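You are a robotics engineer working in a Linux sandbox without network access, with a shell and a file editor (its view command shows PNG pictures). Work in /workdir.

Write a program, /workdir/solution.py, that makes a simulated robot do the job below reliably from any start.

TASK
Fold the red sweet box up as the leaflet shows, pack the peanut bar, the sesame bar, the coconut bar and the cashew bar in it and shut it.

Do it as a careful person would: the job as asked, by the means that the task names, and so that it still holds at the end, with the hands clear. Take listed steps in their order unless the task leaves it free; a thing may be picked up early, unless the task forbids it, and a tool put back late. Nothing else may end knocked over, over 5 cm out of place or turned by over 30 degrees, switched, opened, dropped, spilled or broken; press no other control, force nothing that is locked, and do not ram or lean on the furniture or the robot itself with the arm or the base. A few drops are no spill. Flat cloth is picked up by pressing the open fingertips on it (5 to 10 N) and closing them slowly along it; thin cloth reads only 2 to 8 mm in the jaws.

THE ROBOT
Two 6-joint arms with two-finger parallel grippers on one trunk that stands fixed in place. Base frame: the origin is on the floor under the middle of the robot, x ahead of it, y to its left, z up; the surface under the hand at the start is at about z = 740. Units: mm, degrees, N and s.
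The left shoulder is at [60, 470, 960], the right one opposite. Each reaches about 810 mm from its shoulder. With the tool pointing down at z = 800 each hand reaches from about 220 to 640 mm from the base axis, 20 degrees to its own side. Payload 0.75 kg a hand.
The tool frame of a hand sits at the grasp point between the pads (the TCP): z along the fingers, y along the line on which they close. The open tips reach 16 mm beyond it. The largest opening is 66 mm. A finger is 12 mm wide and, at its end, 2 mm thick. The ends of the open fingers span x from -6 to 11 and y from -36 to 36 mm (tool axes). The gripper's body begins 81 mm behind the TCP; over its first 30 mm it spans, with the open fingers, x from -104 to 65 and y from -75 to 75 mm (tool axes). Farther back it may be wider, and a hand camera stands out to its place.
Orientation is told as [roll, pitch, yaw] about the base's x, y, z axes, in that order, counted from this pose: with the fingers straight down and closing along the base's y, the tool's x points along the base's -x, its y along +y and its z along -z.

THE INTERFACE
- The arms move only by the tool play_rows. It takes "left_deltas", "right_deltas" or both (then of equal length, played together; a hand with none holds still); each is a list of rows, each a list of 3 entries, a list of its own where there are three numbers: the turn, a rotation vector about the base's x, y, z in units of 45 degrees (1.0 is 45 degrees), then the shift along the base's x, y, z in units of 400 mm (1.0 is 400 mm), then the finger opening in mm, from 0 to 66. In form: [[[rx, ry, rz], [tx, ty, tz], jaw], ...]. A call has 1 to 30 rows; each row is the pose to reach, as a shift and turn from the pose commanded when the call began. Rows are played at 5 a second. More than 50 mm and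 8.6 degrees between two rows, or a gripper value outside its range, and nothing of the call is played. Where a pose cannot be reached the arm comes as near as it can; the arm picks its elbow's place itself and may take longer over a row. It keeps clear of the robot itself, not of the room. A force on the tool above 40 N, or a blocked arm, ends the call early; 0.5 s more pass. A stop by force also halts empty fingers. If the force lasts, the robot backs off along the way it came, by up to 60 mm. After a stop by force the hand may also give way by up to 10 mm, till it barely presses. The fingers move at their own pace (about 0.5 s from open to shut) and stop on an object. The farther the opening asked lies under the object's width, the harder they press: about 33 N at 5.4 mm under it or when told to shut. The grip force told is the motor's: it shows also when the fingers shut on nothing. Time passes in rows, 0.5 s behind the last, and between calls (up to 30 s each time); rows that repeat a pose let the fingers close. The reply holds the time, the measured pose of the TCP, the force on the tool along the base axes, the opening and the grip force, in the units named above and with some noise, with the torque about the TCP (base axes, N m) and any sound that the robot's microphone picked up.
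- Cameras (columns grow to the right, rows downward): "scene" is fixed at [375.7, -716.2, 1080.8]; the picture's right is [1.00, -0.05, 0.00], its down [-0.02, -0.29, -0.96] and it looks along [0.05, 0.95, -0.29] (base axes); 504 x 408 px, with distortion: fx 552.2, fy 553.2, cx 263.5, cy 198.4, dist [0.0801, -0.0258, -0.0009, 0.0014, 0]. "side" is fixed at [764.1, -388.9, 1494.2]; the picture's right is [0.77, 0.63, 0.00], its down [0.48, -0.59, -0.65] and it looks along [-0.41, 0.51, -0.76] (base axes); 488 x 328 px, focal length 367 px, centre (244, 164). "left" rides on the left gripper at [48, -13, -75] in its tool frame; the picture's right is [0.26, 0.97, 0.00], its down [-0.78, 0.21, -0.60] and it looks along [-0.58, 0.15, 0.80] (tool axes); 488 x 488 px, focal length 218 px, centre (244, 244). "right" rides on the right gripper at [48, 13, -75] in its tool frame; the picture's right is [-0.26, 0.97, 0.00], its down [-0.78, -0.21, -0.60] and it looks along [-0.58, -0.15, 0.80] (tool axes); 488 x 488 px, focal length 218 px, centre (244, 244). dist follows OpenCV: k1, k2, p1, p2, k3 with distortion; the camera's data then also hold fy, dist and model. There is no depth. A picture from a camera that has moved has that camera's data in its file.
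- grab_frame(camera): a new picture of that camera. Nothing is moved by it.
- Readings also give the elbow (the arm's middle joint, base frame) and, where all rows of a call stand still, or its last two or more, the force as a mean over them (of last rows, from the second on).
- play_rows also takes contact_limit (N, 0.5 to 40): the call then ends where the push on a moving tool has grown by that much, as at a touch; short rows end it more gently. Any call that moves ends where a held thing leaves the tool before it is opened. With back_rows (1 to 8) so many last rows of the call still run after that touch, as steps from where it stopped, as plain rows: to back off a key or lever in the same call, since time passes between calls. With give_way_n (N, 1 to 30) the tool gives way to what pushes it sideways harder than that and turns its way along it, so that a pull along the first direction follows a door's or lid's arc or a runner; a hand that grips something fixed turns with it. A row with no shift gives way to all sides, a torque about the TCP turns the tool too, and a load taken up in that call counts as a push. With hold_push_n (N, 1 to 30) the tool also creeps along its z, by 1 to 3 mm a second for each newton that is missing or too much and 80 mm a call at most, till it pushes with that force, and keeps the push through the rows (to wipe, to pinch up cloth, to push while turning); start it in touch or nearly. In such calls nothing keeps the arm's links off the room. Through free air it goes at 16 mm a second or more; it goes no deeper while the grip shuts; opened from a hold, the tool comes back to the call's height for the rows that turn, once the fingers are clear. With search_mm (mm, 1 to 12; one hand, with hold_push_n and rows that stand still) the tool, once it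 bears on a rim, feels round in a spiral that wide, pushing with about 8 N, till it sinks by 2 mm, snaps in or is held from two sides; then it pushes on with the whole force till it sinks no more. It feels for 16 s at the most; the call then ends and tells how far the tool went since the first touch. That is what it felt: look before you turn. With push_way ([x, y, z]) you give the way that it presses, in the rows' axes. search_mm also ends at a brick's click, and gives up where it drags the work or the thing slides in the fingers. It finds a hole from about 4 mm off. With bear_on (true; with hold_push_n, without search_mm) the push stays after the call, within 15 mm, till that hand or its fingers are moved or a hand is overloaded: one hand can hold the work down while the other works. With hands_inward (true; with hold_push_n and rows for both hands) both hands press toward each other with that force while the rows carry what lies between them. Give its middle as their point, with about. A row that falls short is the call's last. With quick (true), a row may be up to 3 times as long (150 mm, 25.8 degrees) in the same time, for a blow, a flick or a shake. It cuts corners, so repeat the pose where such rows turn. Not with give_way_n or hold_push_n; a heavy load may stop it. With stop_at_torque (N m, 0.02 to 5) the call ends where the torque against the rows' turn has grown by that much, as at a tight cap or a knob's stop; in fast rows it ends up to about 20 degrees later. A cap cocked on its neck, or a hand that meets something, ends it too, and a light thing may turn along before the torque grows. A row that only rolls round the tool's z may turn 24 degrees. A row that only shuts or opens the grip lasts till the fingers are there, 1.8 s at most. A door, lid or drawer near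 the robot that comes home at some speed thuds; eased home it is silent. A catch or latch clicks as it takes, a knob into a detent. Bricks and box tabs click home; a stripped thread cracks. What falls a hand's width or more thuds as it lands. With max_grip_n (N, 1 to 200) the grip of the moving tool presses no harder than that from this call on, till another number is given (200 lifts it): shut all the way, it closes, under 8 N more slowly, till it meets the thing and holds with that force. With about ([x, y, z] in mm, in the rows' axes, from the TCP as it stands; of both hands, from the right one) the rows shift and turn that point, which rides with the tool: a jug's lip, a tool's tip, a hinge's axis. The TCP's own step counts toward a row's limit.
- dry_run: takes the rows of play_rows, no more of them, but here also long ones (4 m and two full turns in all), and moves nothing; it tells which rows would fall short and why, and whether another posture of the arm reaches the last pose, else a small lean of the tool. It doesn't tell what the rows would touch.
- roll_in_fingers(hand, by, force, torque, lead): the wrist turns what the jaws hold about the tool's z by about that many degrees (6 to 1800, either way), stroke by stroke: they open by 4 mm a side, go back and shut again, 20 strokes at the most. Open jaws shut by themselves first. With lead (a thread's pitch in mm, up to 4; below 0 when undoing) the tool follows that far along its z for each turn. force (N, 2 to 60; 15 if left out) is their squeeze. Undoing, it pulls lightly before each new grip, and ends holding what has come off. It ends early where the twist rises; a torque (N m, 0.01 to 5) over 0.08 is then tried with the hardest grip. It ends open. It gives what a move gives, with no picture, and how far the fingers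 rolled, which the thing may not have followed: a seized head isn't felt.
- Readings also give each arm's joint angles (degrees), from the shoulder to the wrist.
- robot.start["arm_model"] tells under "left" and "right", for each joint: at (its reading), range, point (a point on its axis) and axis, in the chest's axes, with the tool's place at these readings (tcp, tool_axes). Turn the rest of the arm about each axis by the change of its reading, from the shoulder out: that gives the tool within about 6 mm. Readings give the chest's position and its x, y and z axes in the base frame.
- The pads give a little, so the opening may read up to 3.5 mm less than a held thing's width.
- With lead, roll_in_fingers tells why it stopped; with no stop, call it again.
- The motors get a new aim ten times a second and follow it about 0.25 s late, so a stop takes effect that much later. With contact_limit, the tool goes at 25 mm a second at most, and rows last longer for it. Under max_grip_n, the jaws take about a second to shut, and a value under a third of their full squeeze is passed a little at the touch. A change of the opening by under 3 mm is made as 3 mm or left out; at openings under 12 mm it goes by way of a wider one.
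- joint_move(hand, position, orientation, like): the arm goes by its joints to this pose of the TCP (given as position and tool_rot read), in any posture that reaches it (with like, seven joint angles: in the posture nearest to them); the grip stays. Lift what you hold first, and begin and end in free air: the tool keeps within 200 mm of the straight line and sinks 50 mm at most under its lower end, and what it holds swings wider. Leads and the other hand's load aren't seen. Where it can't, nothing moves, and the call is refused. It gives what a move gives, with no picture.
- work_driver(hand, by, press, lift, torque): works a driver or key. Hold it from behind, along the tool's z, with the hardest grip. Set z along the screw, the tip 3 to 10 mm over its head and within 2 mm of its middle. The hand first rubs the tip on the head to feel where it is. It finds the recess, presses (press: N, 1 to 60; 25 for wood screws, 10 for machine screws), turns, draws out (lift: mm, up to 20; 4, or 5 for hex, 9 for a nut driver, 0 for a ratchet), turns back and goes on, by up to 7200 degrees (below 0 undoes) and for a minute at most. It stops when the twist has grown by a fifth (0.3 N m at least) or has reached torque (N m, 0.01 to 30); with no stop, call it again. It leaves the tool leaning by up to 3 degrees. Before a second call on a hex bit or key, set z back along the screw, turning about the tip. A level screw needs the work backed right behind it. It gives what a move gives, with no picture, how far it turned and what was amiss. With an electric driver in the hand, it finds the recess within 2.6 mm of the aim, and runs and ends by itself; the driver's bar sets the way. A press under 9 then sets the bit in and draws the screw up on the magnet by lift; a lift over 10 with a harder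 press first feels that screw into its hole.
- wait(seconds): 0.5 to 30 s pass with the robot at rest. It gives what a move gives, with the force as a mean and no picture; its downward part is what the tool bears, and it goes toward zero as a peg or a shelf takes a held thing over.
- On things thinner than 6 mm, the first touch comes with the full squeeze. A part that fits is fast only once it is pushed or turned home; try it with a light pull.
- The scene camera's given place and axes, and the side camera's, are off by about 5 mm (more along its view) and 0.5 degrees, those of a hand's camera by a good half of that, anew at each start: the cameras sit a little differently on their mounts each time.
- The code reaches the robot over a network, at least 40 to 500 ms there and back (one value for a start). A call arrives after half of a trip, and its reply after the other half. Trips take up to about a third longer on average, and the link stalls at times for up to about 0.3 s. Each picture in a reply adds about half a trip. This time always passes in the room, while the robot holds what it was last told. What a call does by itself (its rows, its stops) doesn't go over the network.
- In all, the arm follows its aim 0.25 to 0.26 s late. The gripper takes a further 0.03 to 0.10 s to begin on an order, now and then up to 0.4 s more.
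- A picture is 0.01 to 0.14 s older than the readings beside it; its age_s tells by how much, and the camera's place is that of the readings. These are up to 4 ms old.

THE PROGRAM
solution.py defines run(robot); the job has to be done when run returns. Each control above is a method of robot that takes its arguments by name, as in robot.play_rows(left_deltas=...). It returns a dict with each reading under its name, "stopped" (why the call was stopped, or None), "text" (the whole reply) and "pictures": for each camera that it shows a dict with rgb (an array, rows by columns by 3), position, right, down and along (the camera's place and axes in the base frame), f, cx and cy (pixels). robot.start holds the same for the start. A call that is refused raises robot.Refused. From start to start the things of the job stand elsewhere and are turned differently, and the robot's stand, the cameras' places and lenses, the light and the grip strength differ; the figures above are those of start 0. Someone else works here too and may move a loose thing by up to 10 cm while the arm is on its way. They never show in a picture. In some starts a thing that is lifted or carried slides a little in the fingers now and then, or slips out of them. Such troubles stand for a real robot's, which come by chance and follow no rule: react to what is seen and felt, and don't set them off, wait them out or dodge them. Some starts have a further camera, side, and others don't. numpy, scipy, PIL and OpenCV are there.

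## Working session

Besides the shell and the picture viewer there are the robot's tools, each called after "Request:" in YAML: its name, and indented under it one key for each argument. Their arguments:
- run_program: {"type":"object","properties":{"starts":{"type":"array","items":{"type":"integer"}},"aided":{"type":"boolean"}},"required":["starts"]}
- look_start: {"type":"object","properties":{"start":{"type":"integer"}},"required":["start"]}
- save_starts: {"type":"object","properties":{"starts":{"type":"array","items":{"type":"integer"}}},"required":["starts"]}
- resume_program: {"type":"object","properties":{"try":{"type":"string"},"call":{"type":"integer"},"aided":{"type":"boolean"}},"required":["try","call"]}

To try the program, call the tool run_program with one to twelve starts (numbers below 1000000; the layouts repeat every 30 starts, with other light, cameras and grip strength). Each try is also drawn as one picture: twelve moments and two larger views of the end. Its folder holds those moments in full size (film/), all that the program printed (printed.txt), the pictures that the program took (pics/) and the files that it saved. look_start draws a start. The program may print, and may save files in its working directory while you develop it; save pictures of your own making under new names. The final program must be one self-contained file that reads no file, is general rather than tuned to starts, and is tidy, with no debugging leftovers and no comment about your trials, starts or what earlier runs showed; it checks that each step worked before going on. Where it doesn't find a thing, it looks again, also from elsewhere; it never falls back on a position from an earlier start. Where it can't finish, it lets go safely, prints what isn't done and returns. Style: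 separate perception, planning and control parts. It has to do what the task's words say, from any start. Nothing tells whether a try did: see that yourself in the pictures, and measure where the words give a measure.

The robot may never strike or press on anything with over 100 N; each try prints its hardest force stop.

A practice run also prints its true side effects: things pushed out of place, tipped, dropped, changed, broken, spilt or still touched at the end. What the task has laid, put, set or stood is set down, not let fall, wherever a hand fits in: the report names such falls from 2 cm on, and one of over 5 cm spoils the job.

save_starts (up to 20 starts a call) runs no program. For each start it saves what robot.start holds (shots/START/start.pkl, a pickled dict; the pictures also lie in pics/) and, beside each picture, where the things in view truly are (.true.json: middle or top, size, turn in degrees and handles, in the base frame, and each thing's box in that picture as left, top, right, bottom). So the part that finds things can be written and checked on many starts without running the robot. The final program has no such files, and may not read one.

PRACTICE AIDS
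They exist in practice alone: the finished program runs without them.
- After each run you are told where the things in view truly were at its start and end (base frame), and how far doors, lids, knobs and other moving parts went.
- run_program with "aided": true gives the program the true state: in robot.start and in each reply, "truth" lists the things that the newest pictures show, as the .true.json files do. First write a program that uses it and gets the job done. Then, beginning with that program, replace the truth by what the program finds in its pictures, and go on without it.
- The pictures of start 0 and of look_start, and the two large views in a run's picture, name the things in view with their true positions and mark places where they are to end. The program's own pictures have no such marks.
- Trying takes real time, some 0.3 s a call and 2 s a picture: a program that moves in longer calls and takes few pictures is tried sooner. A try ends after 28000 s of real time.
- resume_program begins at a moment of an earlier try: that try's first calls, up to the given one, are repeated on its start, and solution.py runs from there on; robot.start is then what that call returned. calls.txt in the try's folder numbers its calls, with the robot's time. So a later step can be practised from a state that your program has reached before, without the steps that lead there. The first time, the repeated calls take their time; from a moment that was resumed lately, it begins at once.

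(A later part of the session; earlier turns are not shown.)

```bash
cd /workdir; cat src/40_planning.py src/50_skills.py
```

```text
# ====================================================================== planning

class Room:
    """What a hand has to keep clear of: the table, the robot's stand, the box and a cloud of further points."""

    def __init__(self, box, points):
        self.box, self.cloud = box, cKDTree(points)

    def clearance(self, points):
        stand = np.maximum(points[:, 0] - STAND_FRONT, points[:, 2] - STAND_TOP).min()
        return min(points[:, 2].min() - TABLE, stand, self.box.distances(points).min(),
                   self.cloud.query(points, distance_upper_bound=40)[0].min() - 3)


def posture(world, hand, pose):
    """Joint readings for a pose with the wrist bent the usual way, or None if it is out of reach."""
    offset = pose.tcp - 200 * pose.R[:, 2] - world.chains[hand].points[1]
    waist = -SIGN[hand] * np.arctan2(offset[1], offset[0]) / DEG
    if np.linalg.norm(offset) < 615:
        for forearm in (0, 70, -70):
            for roll in (0, 120, -120):
                q, miss = world.joints(hand, pose.tcp, pose.R, vec(waist, 30, 85, forearm, 60, roll))
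                if miss < 1 and q[4] > 5 and abs(q[3]) < 150:
                    return q
    return None


def ease(world, hand, poses, room):
    """The least margin, in degrees or mm, that the joints and the gripper's body have along these poses."""
    q, least, (low, high) = posture(world, hand, poses[0]), np.inf, world.chains[hand].limits
    if q is None:
        return -np.inf
    for pose in poses:
        q, miss = world.joints(hand, pose.tcp, pose.R, q)
        least = min(least, (q - low).min() - 20 * miss, (high - q).min(), q[4] - 10,
                    room.clearance(GRIPPER @ pose.R.T + pose.tcp))
    return least


def apart(pose, other):
    return cKDTree(pose.outline()).query(other.outline(), distance_upper_bound=100)[0].min()


def by_joints(world, hand, stops):
    """Waypoints through these stops with the joints turning evenly, or None; the roll counts at the ends only."""
    joints, end = [posture(world, hand, stop) for stop in stops], stops[-1]
    if any(q is None for q in joints):
        return None
    joints, way = np.array(joints), [stops[0]]
    joints[:, 5] = np.linspace(joints[0, 5], joints[-1, 5], len(joints))
    for a, b in zip(joints, joints[1:]):
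        for q in np.linspace(a, b, 2 + int(np.max(np.abs(b - a) * vec(3, 3, 3, 1, 1, 1)) / 15))[1:]:
            p, R = world.tool(hand, q)
            way.append(end.but(at=p + R @ end.point, R=R))
    return way


def route(world, hand, start, end, room):
    """Waypoints that keep clear of everything: up as far as needed, across or round, and down."""
    spare = [room.clearance(pose.outline()) for pose in (start, end)]

    def shortfall(pose):
        wanted = min(15, *(gap - 3 + 0.1 * pose.off(other) for gap, other in zip(spare, (start, end))))
        return max(0, wanted - room.clearance(pose.outline()))

    def stops(height, detour):
        a, b = (pose.shifted(max(0, TABLE + height - pose.at[2]) * UP) for pose in (start, end))
        if detour == "aside":
            return [a, a.toward(b, 0.5).shifted(vec(0, SIGN[hand] * 110, 0)), b]
        if detour == "near":
            return [a, *(a.toward(b, share).but(at=vec(STAND_FRONT + 58, *pose.at[1:]))
                         for share, pose in ((0.33, a), (0.67, b))), b]
        return [a, b]

    best = (np.inf, np.inf, None)
    for height, detour in ((0, ""), (45, ""), (70, ""), (70, "near"), (110, ""), (110, "aside"), (160, ""),
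                           (160, "aside"), (230, ""), (230, "aside")):
        way = by_joints(world, hand, stops(height, detour))
        if way:
            checked = way + [p.toward(top, share) for p, top in ((start, way[0]), (end, way[-1])) for share in (0.3, 0.65)]
            lacks = vec(*map(shortfall, checked))
            if not lacks.any():
                return way + [end]
            best = min(best, (lacks @ lacks, lacks.max(), way + [end]), key=lambda option: option[0])
    if best[1] > 13:
        raise Trouble(f"the {hand} hand finds no free way to {np.round(end.at)}")
    return best[2]


def vantage(box, hand, second=False):
    """A pose, clear of the work, from which the hand's camera sees the box; the second is from the robot's side."""
    s, rim = SIGN[hand], box.rim() - box.p
    high = rim[rim[:, 2] > 60]
    y, z = np.max(s * high[:, 1] + 90, initial=205), np.max(high[:, 2] + 40, initial=150)
    if second:
        return Pose((285, box.p[1] + s * (y - 85), TABLE + z), leaning(35, s * 175), 66)
    return Pose((np.clip(box.p[0] - 20, 330, 400), box.p[1] + s * y, TABLE + z), leaning(30, s * 90), 66)


def slide_path(box, place):
    """The box on its way to a place (x, y, yaw), keeping off the leaflet as it turns."""
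    start, limit, path = box.state[[0, 1, 5]], max(LEAFLET_FOOT, box.rim()[:, 0].max()), []
    change = np.r_[place[:2] - start[:2], wrap(place[2] - start[2])]
    for share in np.linspace(0, 1, 2 + int(max(np.linalg.norm(change[:2]) / 15, abs(change[2]) / 6)))[1:]:
        x, y, yaw = start + share * change
        path.append(box.moved(x - max(0, box.moved(x, y, yaw).rim()[:, 0].max() - limit), y, yaw))
    return path


def outermost_spot(path, side):
    """Where (u, v) to press on the blank to drag it along this path, as far to the left (+1) or right (-1) as may be.

    Small panels are chosen, as the table's friction on a large one would resist the turning.
    """
    def worth(spot):
        points = [(step.at(*spot), step.p) for step in path]
        return min(side * (at[1] - middle[1]) - 2 * max(0, abs(at[0] - 380) - 100) for at, middle in points)

    spots = (0, 124), (-84, 121), (82, 121), (-129, 0), (-129, 70), (165, 111), (234, 0), (234, 60)
    return max(((u, s * v) for u, v in spots for s in (1, -1)), key=worth)


def patch(u0, u1, v0, v1):
    return lattice(*(np.linspace(a, b, 2 + int((b - a) / 15)) for a, b in ((u0, u1), (v0, v1))), 0).reshape(-1, 3)


class Station:
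    """A place (x, y, yaw) where both arms reach well for some of the steps, and the table needed there."""

    def __init__(self, place, leeway, angles, body, *hands):
        self.place, self.leeway = vec(*place), vec(*leeway)
        self.box = FLAT.folded(angles).moved(*place)
        rim = self.box.local(self.box.rim())
        self.footprint = np.vstack([rim[rim[:, 2] < 25][::2], patch(*body)])
        self.hands = np.vstack([patch(*strip) for strip in (body, *hands)])

    def holds(self, box):
        return (np.abs(wrap(box.state[[0, 1, 5]] - self.place, vec(1e4, 1e4, 360))) <= self.leeway).all()


def stations(box):
    """For the sides and ears; for the front and back walls; for the lid and the packing."""
    sides = {hand + part: 85 for hand in HANDS for part in (" side", " front ear", " back ear")}
    walls = {**sides, "front": 90, "top": 90, "inner": 90, "back": 45}
    return [Station((338, np.clip(box.p[1], -42, 0), 0), (12, 16, 7), {}, (-140, 240, -85, 85), (-25, 25, -200, 200)),
            Station((376, 25, -83), (10, 10, 5), sides, (-140, 240, -85, 85), (-210, -148, -25, 60), (251, 305, -65, -5)),
            Station((340, -10, -83), (18, 24, 9), walls, (-60, 90, -100, 100))]


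def work_area(box, stations):
    """Points (x, y) on the table that the box and the hands need, on the way to these stations and at them."""
    points = []
    for station in stations:
        points += [station.footprint @ step.R.T + step.p for step in (box, *slide_path(box, station.place))]
        box = station.box
        points.append(station.hands @ box.R.T + box.p)
    return np.vstack(points)[:, :2]


def parking_spots(bar, taken, margins):
    """Various places for a bar that keep these margins from the clouds (x, y) that are taken, the nearest first."""
    spots = np.mgrid[232:570:8, -480:480:8, 0:180:30].reshape(3, -1).T.astype(float)
    own = lattice(np.linspace(-41, 41, 7), (-17, 0, 17), 0).reshape(-1, 3)
    c, s = cosd(spots[:, 2:]), sind(spots[:, 2:])
    points = spots[:, None, :2] + np.stack([c * own[:, 0] - s * own[:, 1], s * own[:, 0] + c * own[:, 1]], -1)
    cost, found = np.linalg.norm(spots[:, :2] - bar.p[:2], axis=1), {}
    for cloud, margin in zip(taken, margins):
        gap = cKDTree(cloud).query(points, distance_upper_bound=margin)[0].min(1)
        cost += np.where(gap < 0.55 * margin, np.inf, 12 * np.maximum(0, margin - gap))
    for x, y, yaw in spots[np.argsort(cost)[:np.isfinite(cost).sum()]]:
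        found.setdefault((x // 40, y // 40, yaw // 90), Bar(x, y, TABLE, yaw))
    return list(found.values())


def slot(box, v):
    """A bar that lies in the box from front to back, so far to the left."""
    return Bar(*box.at(1.6, v, CARD), box.yaw)


class Grasp:
    """A way for one hand to take a bar across its width and to lay it down again."""

    OPENING, HEIGHT = 52.0, 7.0

    def __init__(self, hand, yaw, lean, cant, end_for_end):
        self.hand, self.axes, self.cant = hand, leaning(lean, 0, yaw), cant
        self.end_for_end = turn((0, 0, end_for_end))

    def taking(self, bar):
        lift = self.HEIGHT + self.OPENING / 4 * abs(sind(self.cant))
        return Pose(bar.p + lift * UP, bar.R @ turn((self.cant, 0, 0)) @ self.axes, self.OPENING)

    def holding(self, bar):
        return self._laden(bar, self.taking(bar).R)

    def laying(self, bar):
        return self._laden(bar, bar.R @ self.end_for_end @ self.axes)

    def _laden(self, bar, R):
        pose = Pose(bar.p + self.HEIGHT * UP, R)
        return pose.but(load=(bar.outline() - pose.tcp) @ R)


def best_grasp(world, hand, bar, goal, room, least=3.0):
    """The grasp with most room to spare at both ends, or None."""
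    def margin(pose):
        body = GRIPPER @ pose.R.T + pose.tcp
        leaflet = (LEAFLET_FOOT + 0.55 * (body[:, 2] - TABLE) - body[:, 0]).min()
        spare = min(20, ease(world, hand, [pose, pose.shifted(60 * UP)], room))
        return -np.inf if spare < least else spare + 0.1 * min(0, leaflet - 15)

    options = []
    for cants, leans in (((0,), (0, 12, -12)), ((0, 10, -10), (0, 12, -12, 24, -24))):
        for yaw in (0, 180):
            for lean in leans:
                takes = {cant: margin(Grasp(hand, yaw, lean, cant, 0).taking(bar)) for cant in cants}
                cant = max(cants, key=lambda c: takes[c] - 0.5 * abs(c))
                for grasp in (Grasp(hand, yaw, lean, cant, way) for way in (0, 180) if takes[cant] > -np.inf):
                    poses = grasp.taking(bar), grasp.laying(goal)
                    worth = takes[cant] + margin(poses[1]) - 0.2 * abs(lean) - 0.5 * abs(cant)
                    if worth > -np.inf:
                        roll = np.subtract(*(posture(world, hand, pose)[5] for pose in poses))
                        options.append((worth - 0.03 * abs(roll), grasp))
        if any(worth > 28 for worth, _ in options):
            break
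    return max(options, key=lambda option: option[0], default=(0, None))[1]


def choose_grasp(world, bar, goal, room, least=3.0):
    """A grasp by the nearer hand, else by the other one, else None."""
    far = {hand: max(np.linalg.norm((end.p - world.chains[hand].points[1])[:2]) for end in (bar, goal)) for hand in HANDS}
    hands = sorted((hand for hand in HANDS if far[hand] < 655), key=far.get)
    return next(filter(None, (best_grasp(world, hand, bar, goal, room, least) for hand in hands)), None)


def on_panel(box, panel, u, v, w, R, **details):
    """A pose that rides on a panel; its place and axes are given as the blank lies flat."""
    return Pose(box.at(u, v, w, panel), box.axes[INDEX[panel]] @ R, **details)


def pad(side, jaw):
    """The inner corner of the fingertip on this side (+1 or -1) of the tool's y."""
    return vec(TIP_X, side * jaw / 2, TIP_Z)


def angles(start, end, step=8.0):
    return np.linspace(start, end, 2 + int(abs(end - start) / step))[1:]


def tool_axes(y, z, like):
    """Tool axes with the fingers along z and closing along y, of the two the one nearer to like."""
    y = y * np.sign(y @ like)
    return np.column_stack([np.cross(y, z), y, z])


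def scooping(box, panel, edge, outward, angle, depth, force):
    """An open hand leaning outward whose lower fingertip lies under the panel, so deep past its edge."""
    box = box.folded({panel: angle})
    slope = max(angle, 45)
    R = tool_axes(unit(outward - UP), unit(-outward - UP), vec(0, 1, 0))
    at = box.at(*edge, 0, panel) - depth * (outward * cosd(slope) + UP * sind(slope))
    return Pose(at, R, 66, pad(np.sign(R[:, 1] @ outward), 66), force * box.axes[INDEX[panel]][:, 2])


def straddling(box, side, angle):
    """A hand that points down along a wing's crease, with a fingertip on the outer faces of the lid and the wing."""
    s, wing, lid = SIGN[side], side + " wing", box.axes[INDEX["lid"]]
    box = box.folded({wing: angle})
    a, crease, b = box.at(183, s * 72, 0, "lid"), box.at(183, s * 97.1, 0, "lid"), box.at(183, s * 122, 0, wing)
    R, gap = tool_axes(unit(b - a), -lid[:, 0], lid[:, 2]), np.linalg.norm(b - a)
    corner = vec(10 * np.sign(R[:, 0] @ (a + b - 2 * crease)), 0, 0)
    return Pose(b, R, gap, pad(np.sign(R[:, 1] @ (b - a)), gap) + corner)


def hooking(box, at, toward, tilt, jaw, upper=False, push=(0, 0, 0)):
    """A hand leaning to the box's front (toward 180) or back (0), with its lower or upper fingertip at a point."""
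    R = box.R @ leaning(tilt, toward, 90)
    lower = np.sign(R[:, 1] @ box.R[:, 0]) * cosd(toward)
    return Pose(at, R, jaw, pad(-lower if upper else lower, jaw), push)


# ======================================================================== skills

class Moves:
    """What the hands do at every step: travel, look, hold down, pinch, let go."""

    def __init__(self, rig):
        self.rig, self.world = rig, rig.world
        self.bars, self.seen, self.cluttered = {}, set(), None

    @property
    def box(self):
        return self.world.box

    def room(self, hand=None):
        """What is in the way; for a given hand that includes the other arm."""
        clouds = [bar.outline() for bar in self.bars.values()] + [self.rig.bulk(OTHER[hand]) if hand else BALL]
        return Room(self.box, np.vstack(clouds))

    def suppose(self, angles):
        """Note what an action should have made of these creases, until they are seen."""
        for name, angle in angles.items():
            self.world.expect(name, angle, 7)

    def dwell(self, seconds=7.0):
        """Give a crease the time to take its set."""
        self.rig.call(self.rig.robot.wait, seconds=seconds)

    def way(self, hand, pose, near):
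        """A free way to near, from where a hand can go on to pose."""
        rig, other = self.rig, OTHER[hand]
        if hand in rig.holds:
            self.leave(hand)
        if other not in rig.holds and apart(rig.goal(other), pose) < 45:
            aside = max((vantage(self.box, other).shifted(vec(0, SIGN[other] * y, 0)) for y in range(0, 330, 80)),
                        key=lambda place: min(60, apart(place, pose)))
            rig.move({other: route(self.world, other, rig.goal(other), aside, self.room(other))}, 45, 8)
        return route(self.world, hand, rig.goal(hand), near, self.room(hand))

    def travel(self, hand, pose, within=None):
        if hand in self.rig.holds or self.rig.goal(hand).off(pose) > 12 or within:
            self.rig.move({hand: self.way(hand, pose, pose)}, 45, 8, within=within)

    def approach(self, hand, pose, back=30.0, via=None, within=1.0):
        """Go to a pose at the box, the last stretch along the fingers or from a shift via.

        Unless the other hand holds the box, first make sure from there that it has not been moved.
        """
        near = pose.backed(back) if via is None else pose.shifted(via)
        way = self.way(hand, pose, near)
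        if not self.rig.holds:
            self.rig.move({hand: way}, 45, 8)
            if displaced(self.box, [self.rig.view(hand), self.rig.view("scene")]):
                raise Trouble("the box has been moved")
            way = []
        last = pose.toward(near, 8 / np.linalg.norm(near.at - pose.at))
        self.rig.move({hand: way + [last, pose]}, 40, 8, within=within)

    def handy(self, hand, grip, *span):
        """grip(value) gives poses over a span of values; returns it with the hand the easier way round."""
        room = self.room(hand if OTHER[hand] in self.rig.holds else None)
        return max(grip, lambda value: grip(value).flipped(),
                   key=lambda g: ease(self.world, hand, [g(value) for value in np.linspace(*span, 7)], room))

    def follow(self, hand, poses, step=6.0):
        self.rig.move({hand: poses}, step, 5, free=False)

    def drive_hands(self, poses, ways, forces, most=15.0):
        """Go to poses against creases, adding to the force where a hand lags along these ways; returns the forces."""
        rig, ways, forces, lags = self.rig, np.atleast_2d(ways), dict(forces), {}
        for _ in range(4):
            rig.move({h: [pose.but(push=pose.push + forces[h])] * 2 for h, pose in poses.items()}, 4, 5, free=False)
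            for hand, pose in poses.items():
                lag = ways @ (pose.at - rig.pose(hand, pose.point).at)
                gain, lags[hand] = 0.9 if lag @ lags.get(hand, lag) > 0 else 0.5, lag
                force = forces[hand] + gain * np.linalg.solve(ways @ rig.arms[hand].give(pose.at) @ ways.T, lag) @ ways
                forces[hand] = force * min(1, most / (np.linalg.norm(force) + 1e-6))
            if max(map(np.linalg.norm, lags.values())) < 2.3:
                break
        return forces

    def drive(self, hand, pose, ways, force, most=15.0):
        return self.drive_hands({hand: pose}, ways, {hand: force}, most)[hand]

    def press(self, hand, u, v, w=CARD + 1, tilt=35.0, force=18.0, toward=None, yaw=0.0):
        """Hold the card down with the shut fingertips, the wrist leaning to the hand's own side."""
        touch = Pose(self.box.at(u, v, w), leaning(tilt, SIGN[hand] * 90 if toward is None else toward, yaw))
        if hand not in self.rig.holds or self.rig.holds[hand].off(touch) > 10:
            self.approach(hand, touch.shifted(6 * UP), within=2)
            self.rig.move({hand: [touch, touch.but(push=-force * UP)]}, 4, free=False)

    def pinch(self, hand, grip, opening=26.0):
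        self.approach(hand, grip.but(jaw=opening, push=(0, 0, 0)), back=35)
        self.rig.move({hand: [grip] * 3}, free=False)

    def leave(self, hand, jaw=None, back=45.0):
        """Stop pushing, open if asked, and draw back along the fingers."""
        here = self.rig.goal(hand)
        poses = [here.shifted(-0.2 * here.push).but(push=(0, 0, 0), load=None)]
        if jaw is not None:
            poses += [poses[0].but(jaw=jaw)] * 3
        self.rig.move({hand: poses + [poses[-1].backed(back)]}, 15, max_grip_n=200)

    def let_go(self):
        """Free both hands from wherever they are at the work."""
        for hand in sorted(HANDS, key=lambda h: self.rig.goal(h).push[2], reverse=True):
            arm = self.rig.arms[hand]
            if hand in self.rig.holds or self.room().clearance(self.rig.pose(hand).outline()) < 12:
                self.leave(hand, jaw=min(66, arm.gap + 18) if arm.gap > 1 else None)

    def stand_back(self):
        self.let_go()
        for hand in HANDS:
            self.travel(hand, vantage(self.box, hand))

    def look(self, creases=(), thorough=False):
        """Find the box, its angles at these creases, and the bars, by the fixed camera and the free hands' cameras."""
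        rig = self.rig
        hands = [hand for hand in HANDS if hand not in rig.holds]
        views = [rig.view(hand) for hand in hands if rig.goal(hand).off(vantage(self.box, hand)) > 60]
        for second in (True, False)[not thorough:]:
            for hand in hands:
                self.travel(hand, vantage(self.box, hand, second))
            views += [rig.view(hand) for hand in hands]
        views.append(rig.view("scene"))
        if self.world.update(views, list(creases)) >= 60:
            self.track_bars(views)
        elif thorough:
            raise Trouble("the box cannot be seen")
        else:
            self.look(creases, thorough=True)

    def track_bars(self, views):
        found = {name: find_bar(views, name, bar, 0.5) for name, bar in self.bars.items()}
        self.seen = {name for name, bar in found.items() if bar and bar.off(self.bars[name]) < 170}
        self.bars.update({name: found[name] for name in self.seen})

    def overhead(self, x, y):
        """Pictures of both hands from high above the two halves of the table."""
        for hand, s in SIGN.items():
            self.travel(hand, Pose((x, self.box.p[1] + s * y, TABLE + 210), DOWNWARD, 66))
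        return [self.rig.view(hand) for hand in HANDS]

    def survey(self, views=None):
        """Find the bars and the bare table from above, looking from further places while a bar is missing."""
        views = views or self.overhead(300, 230) + self.overhead(430, 230) + [self.rig.view("scene")]
        for further in ((), (480, 300), (330, 120)):
            views += self.overhead(*further) if further else []
            for view in views:
                self.world.place(view)
            found = {name: find_bar(views, name) for name in HUES}
            if all(found.values()):
                break
        self.bars = {name: bar for name, bar in found.items() if bar}
        self.seen = set(self.bars)
        table = lattice(np.arange(170, 640, 4), np.arange(-560, 560, 4), TABLE)
        cluttered = table[~bare_table(views, table, self.box.p[1])]
        known = cKDTree(np.vstack([self.box.rim(), *(bar.outline() for bar in self.bars.values())]))
        self.cluttered = cluttered[known.query(cluttered)[0] > 16, :2]

    def from_the_sides(self, shift, roll, pitch, yaw):
        """Pictures of both hands from leaning poses on either side of the blank."""
        middle = vec(np.clip(self.box.p[0], 360, 400), self.box.p[1], TABLE)
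        for hand, s in SIGN.items():
            self.travel(hand, Pose(middle + vec(1, s, 1) * shift, attitude(-s * roll, pitch, s * yaw), 66))
        return [self.rig.view(hand) for hand in HANDS]

    def get_bearings(self):
        """Find the blank, learn from it where the hands and the cameras truly are, and find the bars."""
        rig, world = self.rig, self.world
        scene, *views = [rig.view(name, rig.robot.start["pictures"][name]) for name in ("scene", *HANDS)]
        for _ in range(4):
            blanks = find_blank([scene, *views])
            world.assume(search_place(blanks[0], [scene]) if blanks else FLAT.moved(370, 0, 0))
            views += self.overhead(300, 230) + self.overhead(430, 230) + self.from_the_sides((-20, 150, 130), 40, 0, 0)
            scene = rig.view("scene")
            if blanks and not displaced(self.box, [scene]):
                break
            views = [] if blanks else views
        else:
            raise Trouble("the flat red box is not to be seen lying still")
        world.calibrate(blanks, scene, views)
        for pose in (((-30, 130, 90), 20, -15, -35), ((-20, 150, 60), 45, 10, 25)):
            closer, scene = self.from_the_sides(*pose), rig.view("scene")
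            if displaced(self.box, [scene, *closer]):
                world.update([scene, *closer], [])
            world.absorb(closer, (16, 10, 6, 3, 3), fingers=True)
        self.survey(views + [scene])
```

```bash
cd /workdir; ls runs/056_start41 | head -20; grep -n "^548\|^547\|^546\|^545" runs/056_start41/calls.txt | cut -c1-400; cat dev/cl.py; python3 dev/cl.py 056_start41 543 550
```

```text
105.ck
131.ck
150.ck
172.ck
211.ck
23.ck
253.ck
268.ck
288.ck
308.ck
331.ck
407.ck
432.ck
447.ck
465.ck
48.ck
486.ck
499.ck
519.ck
542.ck
545:545 1266.8 s play_rows
546:546 1267.1 s grab_frame
547:547 1267.7 s grab_frame
548:548 1269.3 s play_rows
"""python3 dev/cl.py run from to : the readings after each call"""
exec(open('/workdir/dev/util.py').read())
np.set_printoptions(precision=0,suppress=True,linewidth=220)
d=glob.glob(f'/workdir/runs/{sys.argv[1]}*')[0]; V=load_views(d); f=open(d+'/calls.pkl','rb'); lo,hi=map(int,sys.argv[2:4])
while True:
    try: r=pickle.load(f)
    except EOFError: break
    if lo<=r['n']<=hi:
        W,_=revive(min(V,key=lambda v:abs(v['n']-r['n']))); B=W.box; s=''
        for h,a in r['arms'].items():
            p,R=W.tool(h,a['q']); pr,_=W.chains[h].pose(a['q']); s+=f" {h[0]}{'*' if h in r['hands'] else ' '}{B.local(p+R@TIP)} tilt{np.arccos(-R[2,2])/DEG:.0f} cmd{(a['command'][0]-pr)@B.R} f{a['force']@B.R} g{a['gap']:.0f}"
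        print(r['n'],s,(r['stopped'] or '')[:70])
543  l [-205.   15.  179.] tilt30 cmd[ 6.  5. 17.] f[ 1. -0.  0.] g66 r*[ 403. -173.   49.] tilt13 cmd[-2.  3. 13.] f[-0.  3.  3.] g52 
544  l [-205.   15.  179.] tilt30 cmd[ 6.  5. 17.] f[ 0. -0.  0.] g66 r*[ 404. -174.   49.] tilt14 cmd[-4.  9. 15.] f[-1.  2. -6.] g52 
545  l [-204.   21.  179.] tilt30 cmd[ 6.  5. 17.] f[-0.  1.  1.] g66 r*[ 400. -175.   53.] tilt15 cmd[-3.  7. 15.] f[-1.  1. -5.] g52 
548  l [-204.   21.  179.] tilt30 cmd[ 6.  5. 17.] f[0. 0. 1.] g66 r*[ 401. -177.   26.] tilt15 cmd[-4.  8. -2.] f[0. 2. 5.] g52 
549  l [-204.   21.  179.] tilt30 cmd[ 6.  5. 17.] f[-0. -0. -1.] g66 r*[ 396. -168.   69.] tilt15 cmd[-3. 10. 16.] f[-0.  1.  2.] g66 
```

```bash
cd /workdir; for s in 32 33 35 36 37 40 43 44 49 54 58; do echo "== $s"; grep -n "PRINT\|!call\|TROUBLE" runs/056_start$s/out.txt | grep -v "left the tool" | cut -c1-200; echo "left-the-tool: $(grep -c 'left the tool' runs/056_start$s/out.txt)"; grep -o ">> [a-z_]*" runs/056_start$s/out.txt | cut -c4- | uniq -c | awk '{printf "%s%s ", $2, ($1>1?"x"$1:"")} END {print ""}'; done
```

```text
== 32
108:  !call 396  ['heard: click, click']
193:PRINT The box is folded, packed and shut.
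left-the-tool: 0
parkx3 drag break_edges park raise_sidex2 fold_earsx2 carry tip_base crease_inner_wall raise_front lock_front raise_back carry fold_wing double_wing fold_wing double_wing fold_flap move_barx4 shut_lid 
== 33
105:  !call 394  ['heard: click, click']
191:PRINT The box is folded, packed and shut.
left-the-tool: 0
parkx3 dragx2 break_edges raise_sidex2 fold_earsx2 carry tip_base crease_inner_wall raise_front lock_front raise_back carry fold_wing double_wing fold_wing double_wing fold_flap move_barx4 shut_lid 
== 35
22:  !call 151 stopped in row 14 (right hand): the force on the tool passed its limit at 40 N (the readin []
23:PRINT Trouble in break_edges: stopped in row 14 (right hand): the force on the tool passed its limit at 40 N (the readings are from after the stop) (hand on the other arm); the commanded pose is no
119:  !call 497  ['heard: click, click']
204:PRINT The box is folded, packed and shut.
left-the-tool: 0
parkx3 drag break_edgesx3 drag break_edges raise_sidex2 fold_earsx2 carry tip_base crease_inner_wall raise_front lock_front raise_back carry fold_wing double_wing fold_wing double_wing fold_flap move_barx4 shut_lid 
== 36
108:  !call 436  ['heard: click, click']
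191:PRINT The box is folded, packed and shut.
left-the-tool: 0
parkx2 dragx2 break_edgesx3 raise_sidex2 fold_earsx2 carry tip_base crease_inner_wall raise_front lock_front raise_back carry fold_wing double_wing fold_wing double_wing fold_flap move_barx4 shut_lid 
== 37
112:  !call 464  ['heard: click, click']
201:PRINT The box is folded, packed and shut.
left-the-tool: 0
parkx2 drag park drag break_edgesx3 raise_sidex2 fold_earsx2 carry tip_base crease_inner_wall raise_front lock_front raise_back carry fold_wing double_wing fold_wing double_wing fold_flap move_barx4 shut_lid 
== 40
72:  !call 377 stopped in row 5 (left hand): the force on the tool passed its limit at 48 N (the readings []
73:PRINT Trouble in crease_inner_wall: stopped in row 5 (left hand): the force on the tool passed its limit at 48 N (the readings are from after the stop); the commanded pose is now the measured one
77:  !call 406 stopped in row 6 (left hand): the force on the tool passed its limit at 40 N (the readings []
78:PRINT Trouble in crease_inner_wall: stopped in row 6 (left hand): the force on the tool passed its limit at 40 N (the readings are from after the stop); the commanded pose is now the measured one
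82:  !call 436 stopped in row 5 (left hand): the force on the tool passed its limit at 43 N (the readings []
83:PRINT Trouble in crease_inner_wall: stopped in row 5 (left hand): the force on the tool passed its limit at 43 N (the readings are from after the stop); the commanded pose is now the measured one
87:  !call 465 stopped in row 5 (left hand): the force on the tool passed its limit at 47 N (the readings []
88:PRINT Trouble in crease_inner_wall: stopped in row 5 (left hand): the force on the tool passed its limit at 47 N (the readings are from after the stop); the commanded pose is now the measured one
136:  !call 598  ['heard: click, click']
219:PRINT The box is folded, packed and shut.
left-the-tool: 0
parkx2 dragx6 break_edges raise_sidex2 fold_earsx2 carry tip_base carry crease_inner_wallx5 raise_front carry lock_front raise_back carry fold_wing double_wing fold_wing double_wing fold_flap move_barx4 shut_lid 
== 43
112:  !call 475  ['heard: click, click']
175:PRINT Trouble in move_bar: the sesame bar slipped from the fingers
205:PRINT The box is folded, packed and shut.
left-the-tool: 0
parkx3 dragx2 break_edgesx3 raise_sidex2 fold_earsx2 carry tip_base crease_inner_wall raise_front lock_front raise_back carry fold_wing double_wing fold_wing double_wing fold_flap move_barx5 shut_lid 
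== 44
103:  !call 382  ['heard: click, click']
161:PRINT Trouble in move_bar: the peanut bar slipped from the fingers
194:PRINT The box is folded, packed and shut.
left-the-tool: 0
parkx2 drag break_edges drag raise_sidex2 fold_earsx2 carry tip_base crease_inner_wall raise_front lock_front raise_back carry fold_wing double_wing fold_wing double_wing fold_flap move_barx5 shut_lid 
== 49
99:  !call 346  ['heard: click, click']
186:PRINT The box is folded, packed and shut.
left-the-tool: 0
parkx2 drag break_edges raise_sidex2 fold_earsx2 carry tip_base crease_inner_wall raise_front lock_front raise_back carry fold_wing double_wing fold_wing double_wing fold_flap move_barx4 shut_lid 
== 54
107:  !call 420  ['heard: click, click']
190:PRINT The box is folded, packed and shut.
left-the-tool: 0
parkx3 dragx2 break_edgesx2 raise_sidex2 fold_earsx2 carry tip_base crease_inner_wall raise_front lock_front raise_back carry fold_wing double_wing fold_wing double_wing fold_flap move_barx4 shut_lid 
== 58
105:  !call 390  ['heard: click, click']
189:PRINT The box is folded, packed and shut.
left-the-tool: 0
parkx3 drag break_edges raise_sidex2 carry fold_earsx2 carry tip_base crease_inner_wall raise_front lock_front raise_back carry fold_wing double_wing fold_wing double_wing fold_flap move_barx4 shut_lid 
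```

```bash
cd /workdir; cat src/60_folds.py
```

```text
class Folds(Moves):
    """The actions on the box.  Card springs back, so each crease is bent too far and held for a while.

    From the front wall on, the box lies with its front to the left hand and its lid to the right hand.
    """

    def drag(self, place):
        """Slide the flat blank towards a place under two fingertips, turning it by 50 degrees at most."""
        path, paths = [self.box] + [step for step in slide_path(self.box, place) if abs(step.yaw - self.box.yaw) <= 50], {}
        for hand in HANDS:
            u, v = outermost_spot(path, SIGN[hand])
            self.press(hand, u, v, tilt=20, force=6)
            spots = [step.at(u, v, CARD + 1) for step in path]
            paths[hand] = [self.rig.goal(hand).but(at=b, push=2.5 * unit(b - a + 1e-6) - 6 * UP)
                           for a, b in zip(spots, spots[1:])]
        self.rig.move(paths, 12, free=False)
        self.world.assume(path[-1])
        self.let_go()

    def carry(self, place):
        """Take the box by its right side and slide it to a place."""
        path = [self.box, *slide_path(self.box, place)]
        grip = self.handy("right", lambda k: on_panel(path[int(k)], "right side", 0, -124, CARD / 2, leaning(90, -90)),
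                          0, len(path) - 1)
        self.pinch("right", grip(0))
        self.follow("right", [grip(k).shifted(2 * UP) for k in range(1, len(path))], step=15)
        self.world.assume(path[-1])
        self.leave("right", jaw=30)

    def break_edges(self, more):
        """Push on the blank's side edges with the pads and roll the sides a little way off the table."""
        box = self.box
        hands = [hand for hand in HANDS if box[hand + " side"] < 7]

        def grip(s, reach, angle, tilt, force, lift):
            inward, up = vec(0, -s * cosd(angle), -sind(angle)), vec(0, -s * sind(angle), cosd(angle))
            return Pose(box.at(0, s * 101.5, 0.8) - box.R @ inward * reach, box.R @ leaning(tilt, s * 90), 66,
                        pad(s, 66), box.R @ (inward * force + up * lift))

        def through(*stages, **options):
            self.rig.move({hand: [grip(SIGN[hand], *stage) for stage in stages] for hand in hands}, **options)

        if len(hands) == 1:
            self.press(OTHER[hands[0]], 0, -SIGN[hands[0]] * 30, tilt=30, force=22)
        for hand in hands:
            self.approach(hand, grip(SIGN[hand], 52, 0, 8, 0, 0).shifted(8 * UP))
        force = 14 + 2 * more
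        through((47, 0, 5, 0, 0), step=3, within=0.6)
        through((46, 0, 4, 0, -3), (41, 0, 4, 6, -3), (41, 0, 2, force, -1), (41, 8, -4, force, 2), (41, 16, -7, force, 3),
                (41, 25, -9, force - 1, 3), (41, 31, -10, force - 2, 3), step=3, free=False)
        self.dwell()
        through((43, 26, -8, 0, 0), (62, 22, 5, 0, 0), step=6)
        self.suppose({hand + " side": 11 for hand in hands})
        self.let_go()

    def raise_side(self, hand, more):
        """Put one fingertip under the side's raised edge and push the side over."""
        s, side, to = SIGN[hand], hand + " side", 142 + 5 * more
        self.press(OTHER[hand], 0, -s * 10, tilt=30)
        box = self.box
        outward = s * box.R[:, 1]
        poses = [scooping(box, side, (0, s * 142.7), outward, a, np.interp(a, (14, 45, 80), (6, 7, 11)), 7.5 * np.sqrt(a / to))
                 for a in [box[side], *angles(box[side], to)]]
        under = poses[0].but(push=(0, 0, 0))
        under = under.shifted(-min(5, under.at[2] - TABLE - 3) * UP)
        self.approach(hand, under.shifted(12 * outward), back=20, within=0.7)
        self.follow(hand, [under] + poses, step=4)
        self.dwell()
        self.follow(hand, [pose.but(push=(0, 0, 0)) for pose in poses[::-1] if pose.at[2] > TABLE + 12][:11], step=12)
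        self.suppose({side: 87, hand + " front ear": -15, hand + " back ear": -15})
        self.leave(hand)
        self.leave(OTHER[hand])

    def swing(self, hand, panel, grip, to, opening=26.0, step=6.0):
        """Pinch a panel, bend it to this angle and bring it back to where it will stay; grip(angle) gives the pose."""
        start, stays = self.box[panel], 0.63 * (to - 10)
        self.pinch(hand, grip(start), opening)
        self.follow(hand, [grip(a) for a in angles(start, to)], step)
        self.dwell()
        self.follow(hand, [grip(a) for a in angles(to, stays)], step)
        self.suppose({panel: stays})
        self.leave(hand, jaw=opening - 2)

    def fold_ears(self, hand, more):
        s = SIGN[hand]
        for end, ear in ((-1, hand + " front ear"), (1, hand + " back ear")):
            if self.box[ear] < 62:
                self.press(OTHER[hand], -end * 25, -s * 24, yaw=-s * 90)
                box, R = self.box, leaning(90, s * 90) @ turn((0, 0, 90 - 90 * end))
                self.swing(hand, ear, lambda a: on_panel(box.folded({ear: a}), ear, end * 91, s * 123, CARD / 2, R,
                                                         push=1.5 * sind(a) * UP), 136 + 4 * more)
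        self.leave(OTHER[hand])

    def tip_base(self, more):
        """Hold the front wall down and tip the base up by its right side, so that the front's edge leaves the table."""
        self.press("left", -88, 0)
        box, by = self.box, 33 + 4 * more
        pivot, axis = box.pivots[INDEX["front"]], -box.hinges[INDEX["front"]]
        grip = on_panel(box, "right side", 25, -122, CARD / 2, leaning(90, -90))
        grip = grip.turned(grip.at, -axis * by / 2)
        self.pinch("right", grip)
        poses = [grip.turned(pivot, axis * a).but(push=UP * 2 * a / by) for a in np.linspace(0, by, 6)]
        self.follow("right", poses)
        self.dwell()
        self.leave("left", back=60)
        self.follow("right", poses[::-1])
        self.suppose({"front": 16})
        self.leave("right", jaw=30)

    def crease_inner_wall(self, more):
        """Scoop the inner wall up, pinch it and bend it in while its crease is pressed on the table."""
        self.press("right", 88, 0, tilt=38, force=20)
        box = self.box
        along, curl = box.R[:, 0], max(0, box["curl"])
        rise = max(0, 46 - box["front"] - curl) / 30

        def pinching(state, push=(0, 0, 0)):
            return on_panel(state, "inner", -124, 0, CARD / 2, leaning(90, 180, 90), push=push)

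        def grip(front, curl, push=(0, 0, 0)):
            return pinching(box.folded({"front": front, "top": 0, "inner": curl}), push)

        def lifted(share):
            """All four creases between the holding hand and the lifted edge give a little."""
            share *= rise
            bent = box.folded({"front": box["front"] + 5 * share, "top": 8 * share, "inner": curl + 8 * share})
            return bent.tipped("back", 9 * share)

        def under(share, depth, jaw=30):
            R = pinching(lifted(1)).R
            return Pose(lifted(share).at(-148.5, 0, 0, "inner") + depth * R[:, 2], R, jaw, pad(-np.sign(R[2, 1]), jaw))

        if rise > 0.25:
            first = under(0, 10)
            first = first.shifted(-min(4, first.at[2] - TABLE - 3) * UP)
            self.approach("left", first.shifted(-16 * along), back=20)
            self.follow("left", [first, under(0.1, 13), under(0.6, 20)] + [under(1, 24.5, jaw) for jaw in (30, 20, 10, 3)]
                        + [pinching(lifted(1))] * 3, step=5)
        else:
            self.pinch("left", pinching(lifted(1)), 30)
        stages = (25, 25, 6, 4), (4, 48, 12, 6), (2, 80, 16, 6), (2, 126 + 4 * more, 18, 5)
        self.follow("left", [grip(f, c, -down * UP - out * along) for f, c, down, out in stages if c > curl], step=5)
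        self.dwell()
        self.follow("left", [grip(20, 100, -4 * UP), grip(48, 76, 4 * along - 2 * UP)], step=5)
        self.dwell(4)
        self.follow("left", [grip(26, 72)])
        self.suppose({"front": 24, "top": 16, "inner": 54})
        self.leave("left", jaw=30)

    def raise_front(self, more):
        """Push the front wall up against the ears with one fingertip."""
        self.press("right", 5, 0, force=22)
        box = self.box
        along = box.R[:, 0]

        def under(front, depth):
            return hooking(box, box.folded({"front": front}).at(-103.7 + depth, 0, 0, "front"), 180, 45, 66,
                           push=-UP * max(0, front - 45) / 12)

        first, force = under(box["front"], 8).shifted(-3 * UP), 3 * along
        self.approach("left", first.shifted(-18 * along), back=20)
        self.follow("left", [first], step=5)
        for front in (45, 60, 75, 87 + 2 * more):
            force = self.drive("left", under(front, 10), along, force + along)
        self.dwell()
        self.follow("left", [under(70, 10), under(45, 10).shifted(-5 * along)], step=8)
        self.suppose({"front": 53})
        self.leave("left")

    def roll_inner_wall(self):
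        """Hold the front wall upright with one fingertip and roll the inner wall down with the other."""
        self.press("right", 46, 30, tilt=38, force=22)
        box = self.box
        along, start = box.R[:, 0], min(box["curl"], 130)

        def state(front, curl):
            top = np.interp(curl, (60, 110, 180), (18, 28, 68))
            return box.folded({"front": front, "top": top, "inner": curl - top})

        def under(front, tilt):
            return hooking(box, state(front, start).at(-89.7, 60, 0, "front"), 180, tilt, 66, push=-2 * UP)

        def grip(curl, steeper=0):
            folded, deeper = state(np.interp(curl, (130, 175), (86, 90)), curl), np.interp(curl, (110, 160), (0, 7))
            outside = folded.at(-89.7 + deeper, 60, 0, "front")
            span = (folded.at(-130.4 - deeper, 60, 0, "inner") - outside) @ box.R
            return hooking(box, outside, 180, np.clip(np.arctan2(span[2], span[0]) / DEG + steeper, 0, 62), np.linalg.norm(span))

        first, force = under(box["front"], 46), 2 * along
        self.approach("left", first.shifted(-8 * along), back=20)
        self.follow("left", [first], step=4)
        for front, tilt in ((65, 48), (78, 53), (86, 57)):
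            if front > box["front"] or front == 86:
                force = self.drive("left", under(front, tilt), along, force + along)
        force = force - 2 * UP
        self.follow("left", [grip(start, 4).but(push=force)] * 3)
        for curl, forward, up in ((start + 8, -1, -1), (92, -1, -1), (104, -1, -1), (116, 0, -1), (130, 0, -1),
                                  (145, 1, -1), (160, 1, 0), (170, 1, 0), (179.5, 0, 1)):
            if curl >= start + 8:
                force = self.drive("left", grip(curl), [along, UP], force + forward * along + up * UP)
        self.follow("left", [self.rig.goal("left").but(jaw=0)] * 4)
        self.suppose({"front": 90, "top": 58, "inner": 120})

    def press_top(self):
        """Set the right fingertips on the top of the doubled front wall."""
        top = Pose(self.box.at(-58, -46, 48.5), self.box.R @ leaning(18, -80, 180))
        self.approach("right", top.shifted(6 * UP), via=self.box.R @ vec(80, 0, 15))
        self.follow("right", [top.but(push=-4 * UP)], step=3)
        return top

    def lock_front(self, more):
        """Double the front wall over the ears, and press its top down until the tabs click into the base."""
        rig = self.rig
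        if self.box["front"] < 82:
            self.roll_inner_wall()
            grip = rig.goal("left")
            grip = grip.but(at=rig.pose("left", grip.point).at, push=-8 * UP)
            self.follow("left", [grip])
            self.leave("right")
            self.look()
            top = self.press_top()
            for force, squeeze in ((13, 20), (18, 12), (22, 8), (26, 5)):
                rig.move({"right": [top.but(push=-force * UP)] * 2, "left": grip.but(push=-12 * UP)}, 3, free=False,
                         max_grip_n=squeeze)
                self.dwell(1)
            self.leave("left", jaw=30)
        else:
            top = self.press_top()
        self.suppose({"front": 89, "top": 86, "inner": 93})
        for force in (16, 21, 26, 29):
            heard = rig.clicked
            self.hold_front(70)
            rig.move({hand: rig.goal(hand).but(push=-force * UP) for hand in HANDS}, 3, free=False)
            self.dwell(1.5)
            if heard:
                break
        rig.move({"right": [top.shifted(shift) for shift in (4 * UP, 14 * UP, self.box.R @ vec(90, 0, 25))]}, 20)
        self.leave("left")

    def raise_back(self, more):
        """Tip the box to get a finger under the flap, then pull the lid up by it so that the back wall bends."""
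        box = self.box
        along, flat = box.R[:, 0], box.at(251.2, 0, 0, "flap")[2] < TABLE + 15

        def grip(back, lid, pull=0, lag=0):
            pose = on_panel(box.folded({"back": back, "lid": lid, "flap": -lag}), "flap", 231, -35, CARD / 2, leaning(90, 0, 90))
            return pose.but(push=-pull * pose.R[:, 2])

        def under(back, lid, depth, tilt, jaw=44):
            pose = hooking(box, box.folded({"back": back, "lid": lid}).at(251.2, -35, 0, "flap"), 0, tilt, jaw)
            return pose.backed(-depth)

        if flat:
            wall = Pose(box.at(-59.2, 0, 22), box.R @ leaning(0, 180, 90))
            self.pinch("left", wall, 30)
            self.follow("left", [wall.turned(box.at(-64, 0, 0), -box.R[:, 1] * a).but(push=-2 * UP) for a in (3, 6.5 + more)])
        else:
            self.press("left", 10, 45, tilt=27, force=22)
        first = hooking(box, box.at(240, -35, 6), 0, 44, 66) if flat else under(box["back"], box["lid"], 14, 44, 66).shifted(-8 * UP)
        self.approach("right", first.shifted(26 * along), back=20)
        self.follow("right", [first, first.shifted(10 * UP)], step=8)
        if flat:
            self.leave("left", jaw=30)
            self.press("left", 10, 45, tilt=27, force=22)
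        back = max(23, box["back"] + 5)
        self.follow("right", [under(*stage) for stage in ((9, 7, 16, 48, 56), (16, 10, 19, 54)) if stage[0] > box["back"] + 5]
                    + [under(back, 13, 20, 54, jaw) for jaw in (44, 30, 18, 8)] + [grip(back, 13)] * 3, step=8)
        self.follow("right", [grip(*stage) for stage in ((38, 16, 6, 6), (54, 19, 8, 12), (72, 20, 8, 16), (86, 19, 7, 18))], step=12)
        self.dwell()
        self.follow("right", [grip(70, 14, 0, 8), grip(50, 9)], step=15)
        self.suppose({"back": 47, "lid": 6})
        self.leave("right", jaw=30)

    def fold_wing(self, side, more):
        self.press("left", 10, 45, tilt=27, force=22)
        box, s, wing = self.box, SIGN[side], side + " wing"
        grip = self.handy("right", lambda a: on_panel(box.folded({wing: a}), wing, 190, s * 120, CARD / 2,
                                                      leaning(90, s * 10, s * 10 + 90)), box[wing], 118)
        self.swing("right", wing, grip, 118 + 3 * more, 24)

    def double_wing(self, side, more):
        """Squeeze a wing nearly flat on the lid, so that it stays square to it."""
        self.press("left", 10, 45, tilt=27, force=22)
        box, wing, to = self.box, side + " wing", min(176, 165 + 5 * more)
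        grip = self.handy("right", lambda a: straddling(box, side, a), box[wing], to)
        across = box.R[:, 1]
        force = -3 * SIGN[side] * across
        self.approach("right", grip(box[wing] - 20), back=35)
        for angle in (110, 135, 152, to):
            force = self.drive("right", grip(angle), across, force, most=12)
        self.dwell()
        self.follow("right", [grip(120), grip(85)], step=8)
        self.suppose({wing: 95})
        self.leave("right", jaw=56)

    def hold_front(self, v=40):
        self.press("left", -50, v, 44.5, tilt=48, force=20, toward=self.box.yaw + 180, yaw=self.box.yaw + 90)

    def fold_flap(self, more):
        self.hold_front()
        box, to = self.box, 105 + 4 * more
        self.swing("right", "flap", lambda a: on_panel(box.folded({"back": box["back"] - 7 * a / to, "flap": a}), "flap",
                                                       229, -30, CARD / 2, leaning(90, 0, 90)), to, 28, step=10)
        self.suppose({"back": box["back"] - 6})
        self.leave("left")

    def lid_grip(self, box, slope, back=86):
        """The right hand astride the lid's hinge, its fingertips on the back wall and on the lid; a level lid has slope 90."""
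        folded = box.folded({"back": back, "lid": slope - back + 90})
        on_lid = folded.at(150.4, -15, 0, "lid")
        span = (on_lid - folded.at(93.4, -15, 0, "back")) @ box.R
        return hooking(box, on_lid, 0, np.arctan2(span[2], -span[0]) / DEG, np.linalg.norm(span), upper=True)

    def lower_lid(self):
        """Push the lid over, swing a finger behind the back wall and bring the lid half down; returns the force it takes."""
        self.hold_front()
        box = self.box
        along, outside, raised = box.R[:, 0], -box.axes[INDEX["lid"]][:, 2], box["back"] + box["lid"]

        def touch(back, lid):
            reach, tilt = (np.interp(back + lid, (50, 68, 94, 116), values) for values in ((88, 82, 66, 54), (76, 68, 58, 48)))
            return hooking(box, box.folded({"back": back, "lid": lid}).at(103.4 + reach, -15, 0, "lid"), 0, tilt, 0, upper=True)

        self.approach("right", touch(box["back"], box["lid"]).shifted(10 * outside), back=40)
        self.follow("right", [touch(*stage) for stage in ((58, 9), (79, 13), (82, 30)) if sum(stage) > raised + 8]
                    + [hooking(box, box.at(41, -15, 79), 0, tilt, jaw, upper=True, push=-3 * along)
                       for tilt, jaw in ((36, 0), (34, 30), (34, 66), (34, 66), (52, 66))], step=10)
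        force = self.drive("right", self.lid_grip(box, 55), [along, UP], -2 * along - 3 * UP, most=10)
        self.suppose({"back": 86, "lid": 59})
        self.dwell(4)
        self.leave("left", back=60)
        return force

    def tuck_flap(self, force, more):
        """Bend the flap in with the left fingertip while the lid comes down, till it is behind the front wall."""
        rig, box = self.rig, self.box
        along, ways, fold = box.R[:, 0], [box.R[:, 0], UP], 107 + 5 * more

        def guide(slope, flap):
            folded = box.folded({"back": 86, "lid": slope + 4, "flap": flap})
            tilt = np.interp(slope + flap, (60, 110), (12, 48))
            return Pose(folded.at(236.9 - more, 0, -1, "flap"), box.R @ leaning(tilt, 180, 90))

        first = box["back"] + box["lid"] - 90, box["flap"]
        self.approach("left", guide(*first).shifted(-6 * box.axes[INDEX["flap"]][:, 2]), back=35)
        forces = {"left": np.zeros(3), "right": force}
        for slope, flap, added in ((55, 25, 0), (56, 52, 0), (58, 82, 4), (62, fold - 5, 2), (68, fold, 1), (74, fold, 0),
                                   (78, fold - 4, 0)):
            if flap > first[1] + 10:
                forces = {"left": forces["left"] + added * along, "right": forces["right"] - 0.7 * added * along}
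                forces = self.drive_hands({"left": guide(slope, flap), "right": self.lid_grip(box, slope)}, ways, forces, 18)
        out = rig.goal("left").but(push=(0, 0, 0)).shifted(-14 * along)
        rig.move({"left": [out, out.backed(30)], "right": self.lid_grip(box, 81).but(push=force)}, 7, free=False)
        self.suppose({"back": 86, "lid": 85, "flap": 92})
        self.leave("left")

    def shut_lid(self, more):
        """Lower the lid, tuck the flap in and press the lid home; if the flap is not in, let the lid rise again."""
        force = self.lower_lid()
        self.look(("lid", "flap"))
        self.tuck_flap(force, more)
        self.look(("lid",))
        box = self.box
        if more < 2 and not flap_tucked(box, self.rig.view("left")):
            self.follow("right", [self.lid_grip(box, slope) for slope in (70, 55)])
            self.suppose({"back": 52, "lid": 48, "flap": 62})
            self.leave("right", jaw=66, back=100)
            return
        top, forces = Pose(box.at(-42, 0, 72), box.R @ leaning(40, 180, 90)), {"left": np.zeros(3), "right": force}
        self.approach("left", top)
        for height, slope, back in ((54, 84, 87), (48, 86, 89), (44.5 - more, 88, 90)):
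            poses = {"left": top.but(at=box.at(-42, 0, height)), "right": self.lid_grip(box, slope, back)}
            forces = self.drive_hands(poses, [box.R[:, 0], UP], forces, most=12)
        self.dwell()
        self.suppose({"back": 89, "lid": 92, "flap": 88})
        self.leave("right", jaw=min(66, self.rig.goal("right").jaw + 6), back=25)
        self.rig.move({"right": self.rig.goal("right").shifted(80 * box.R[:, 0] + 50 * UP)})
        self.leave("left", back=70)
```

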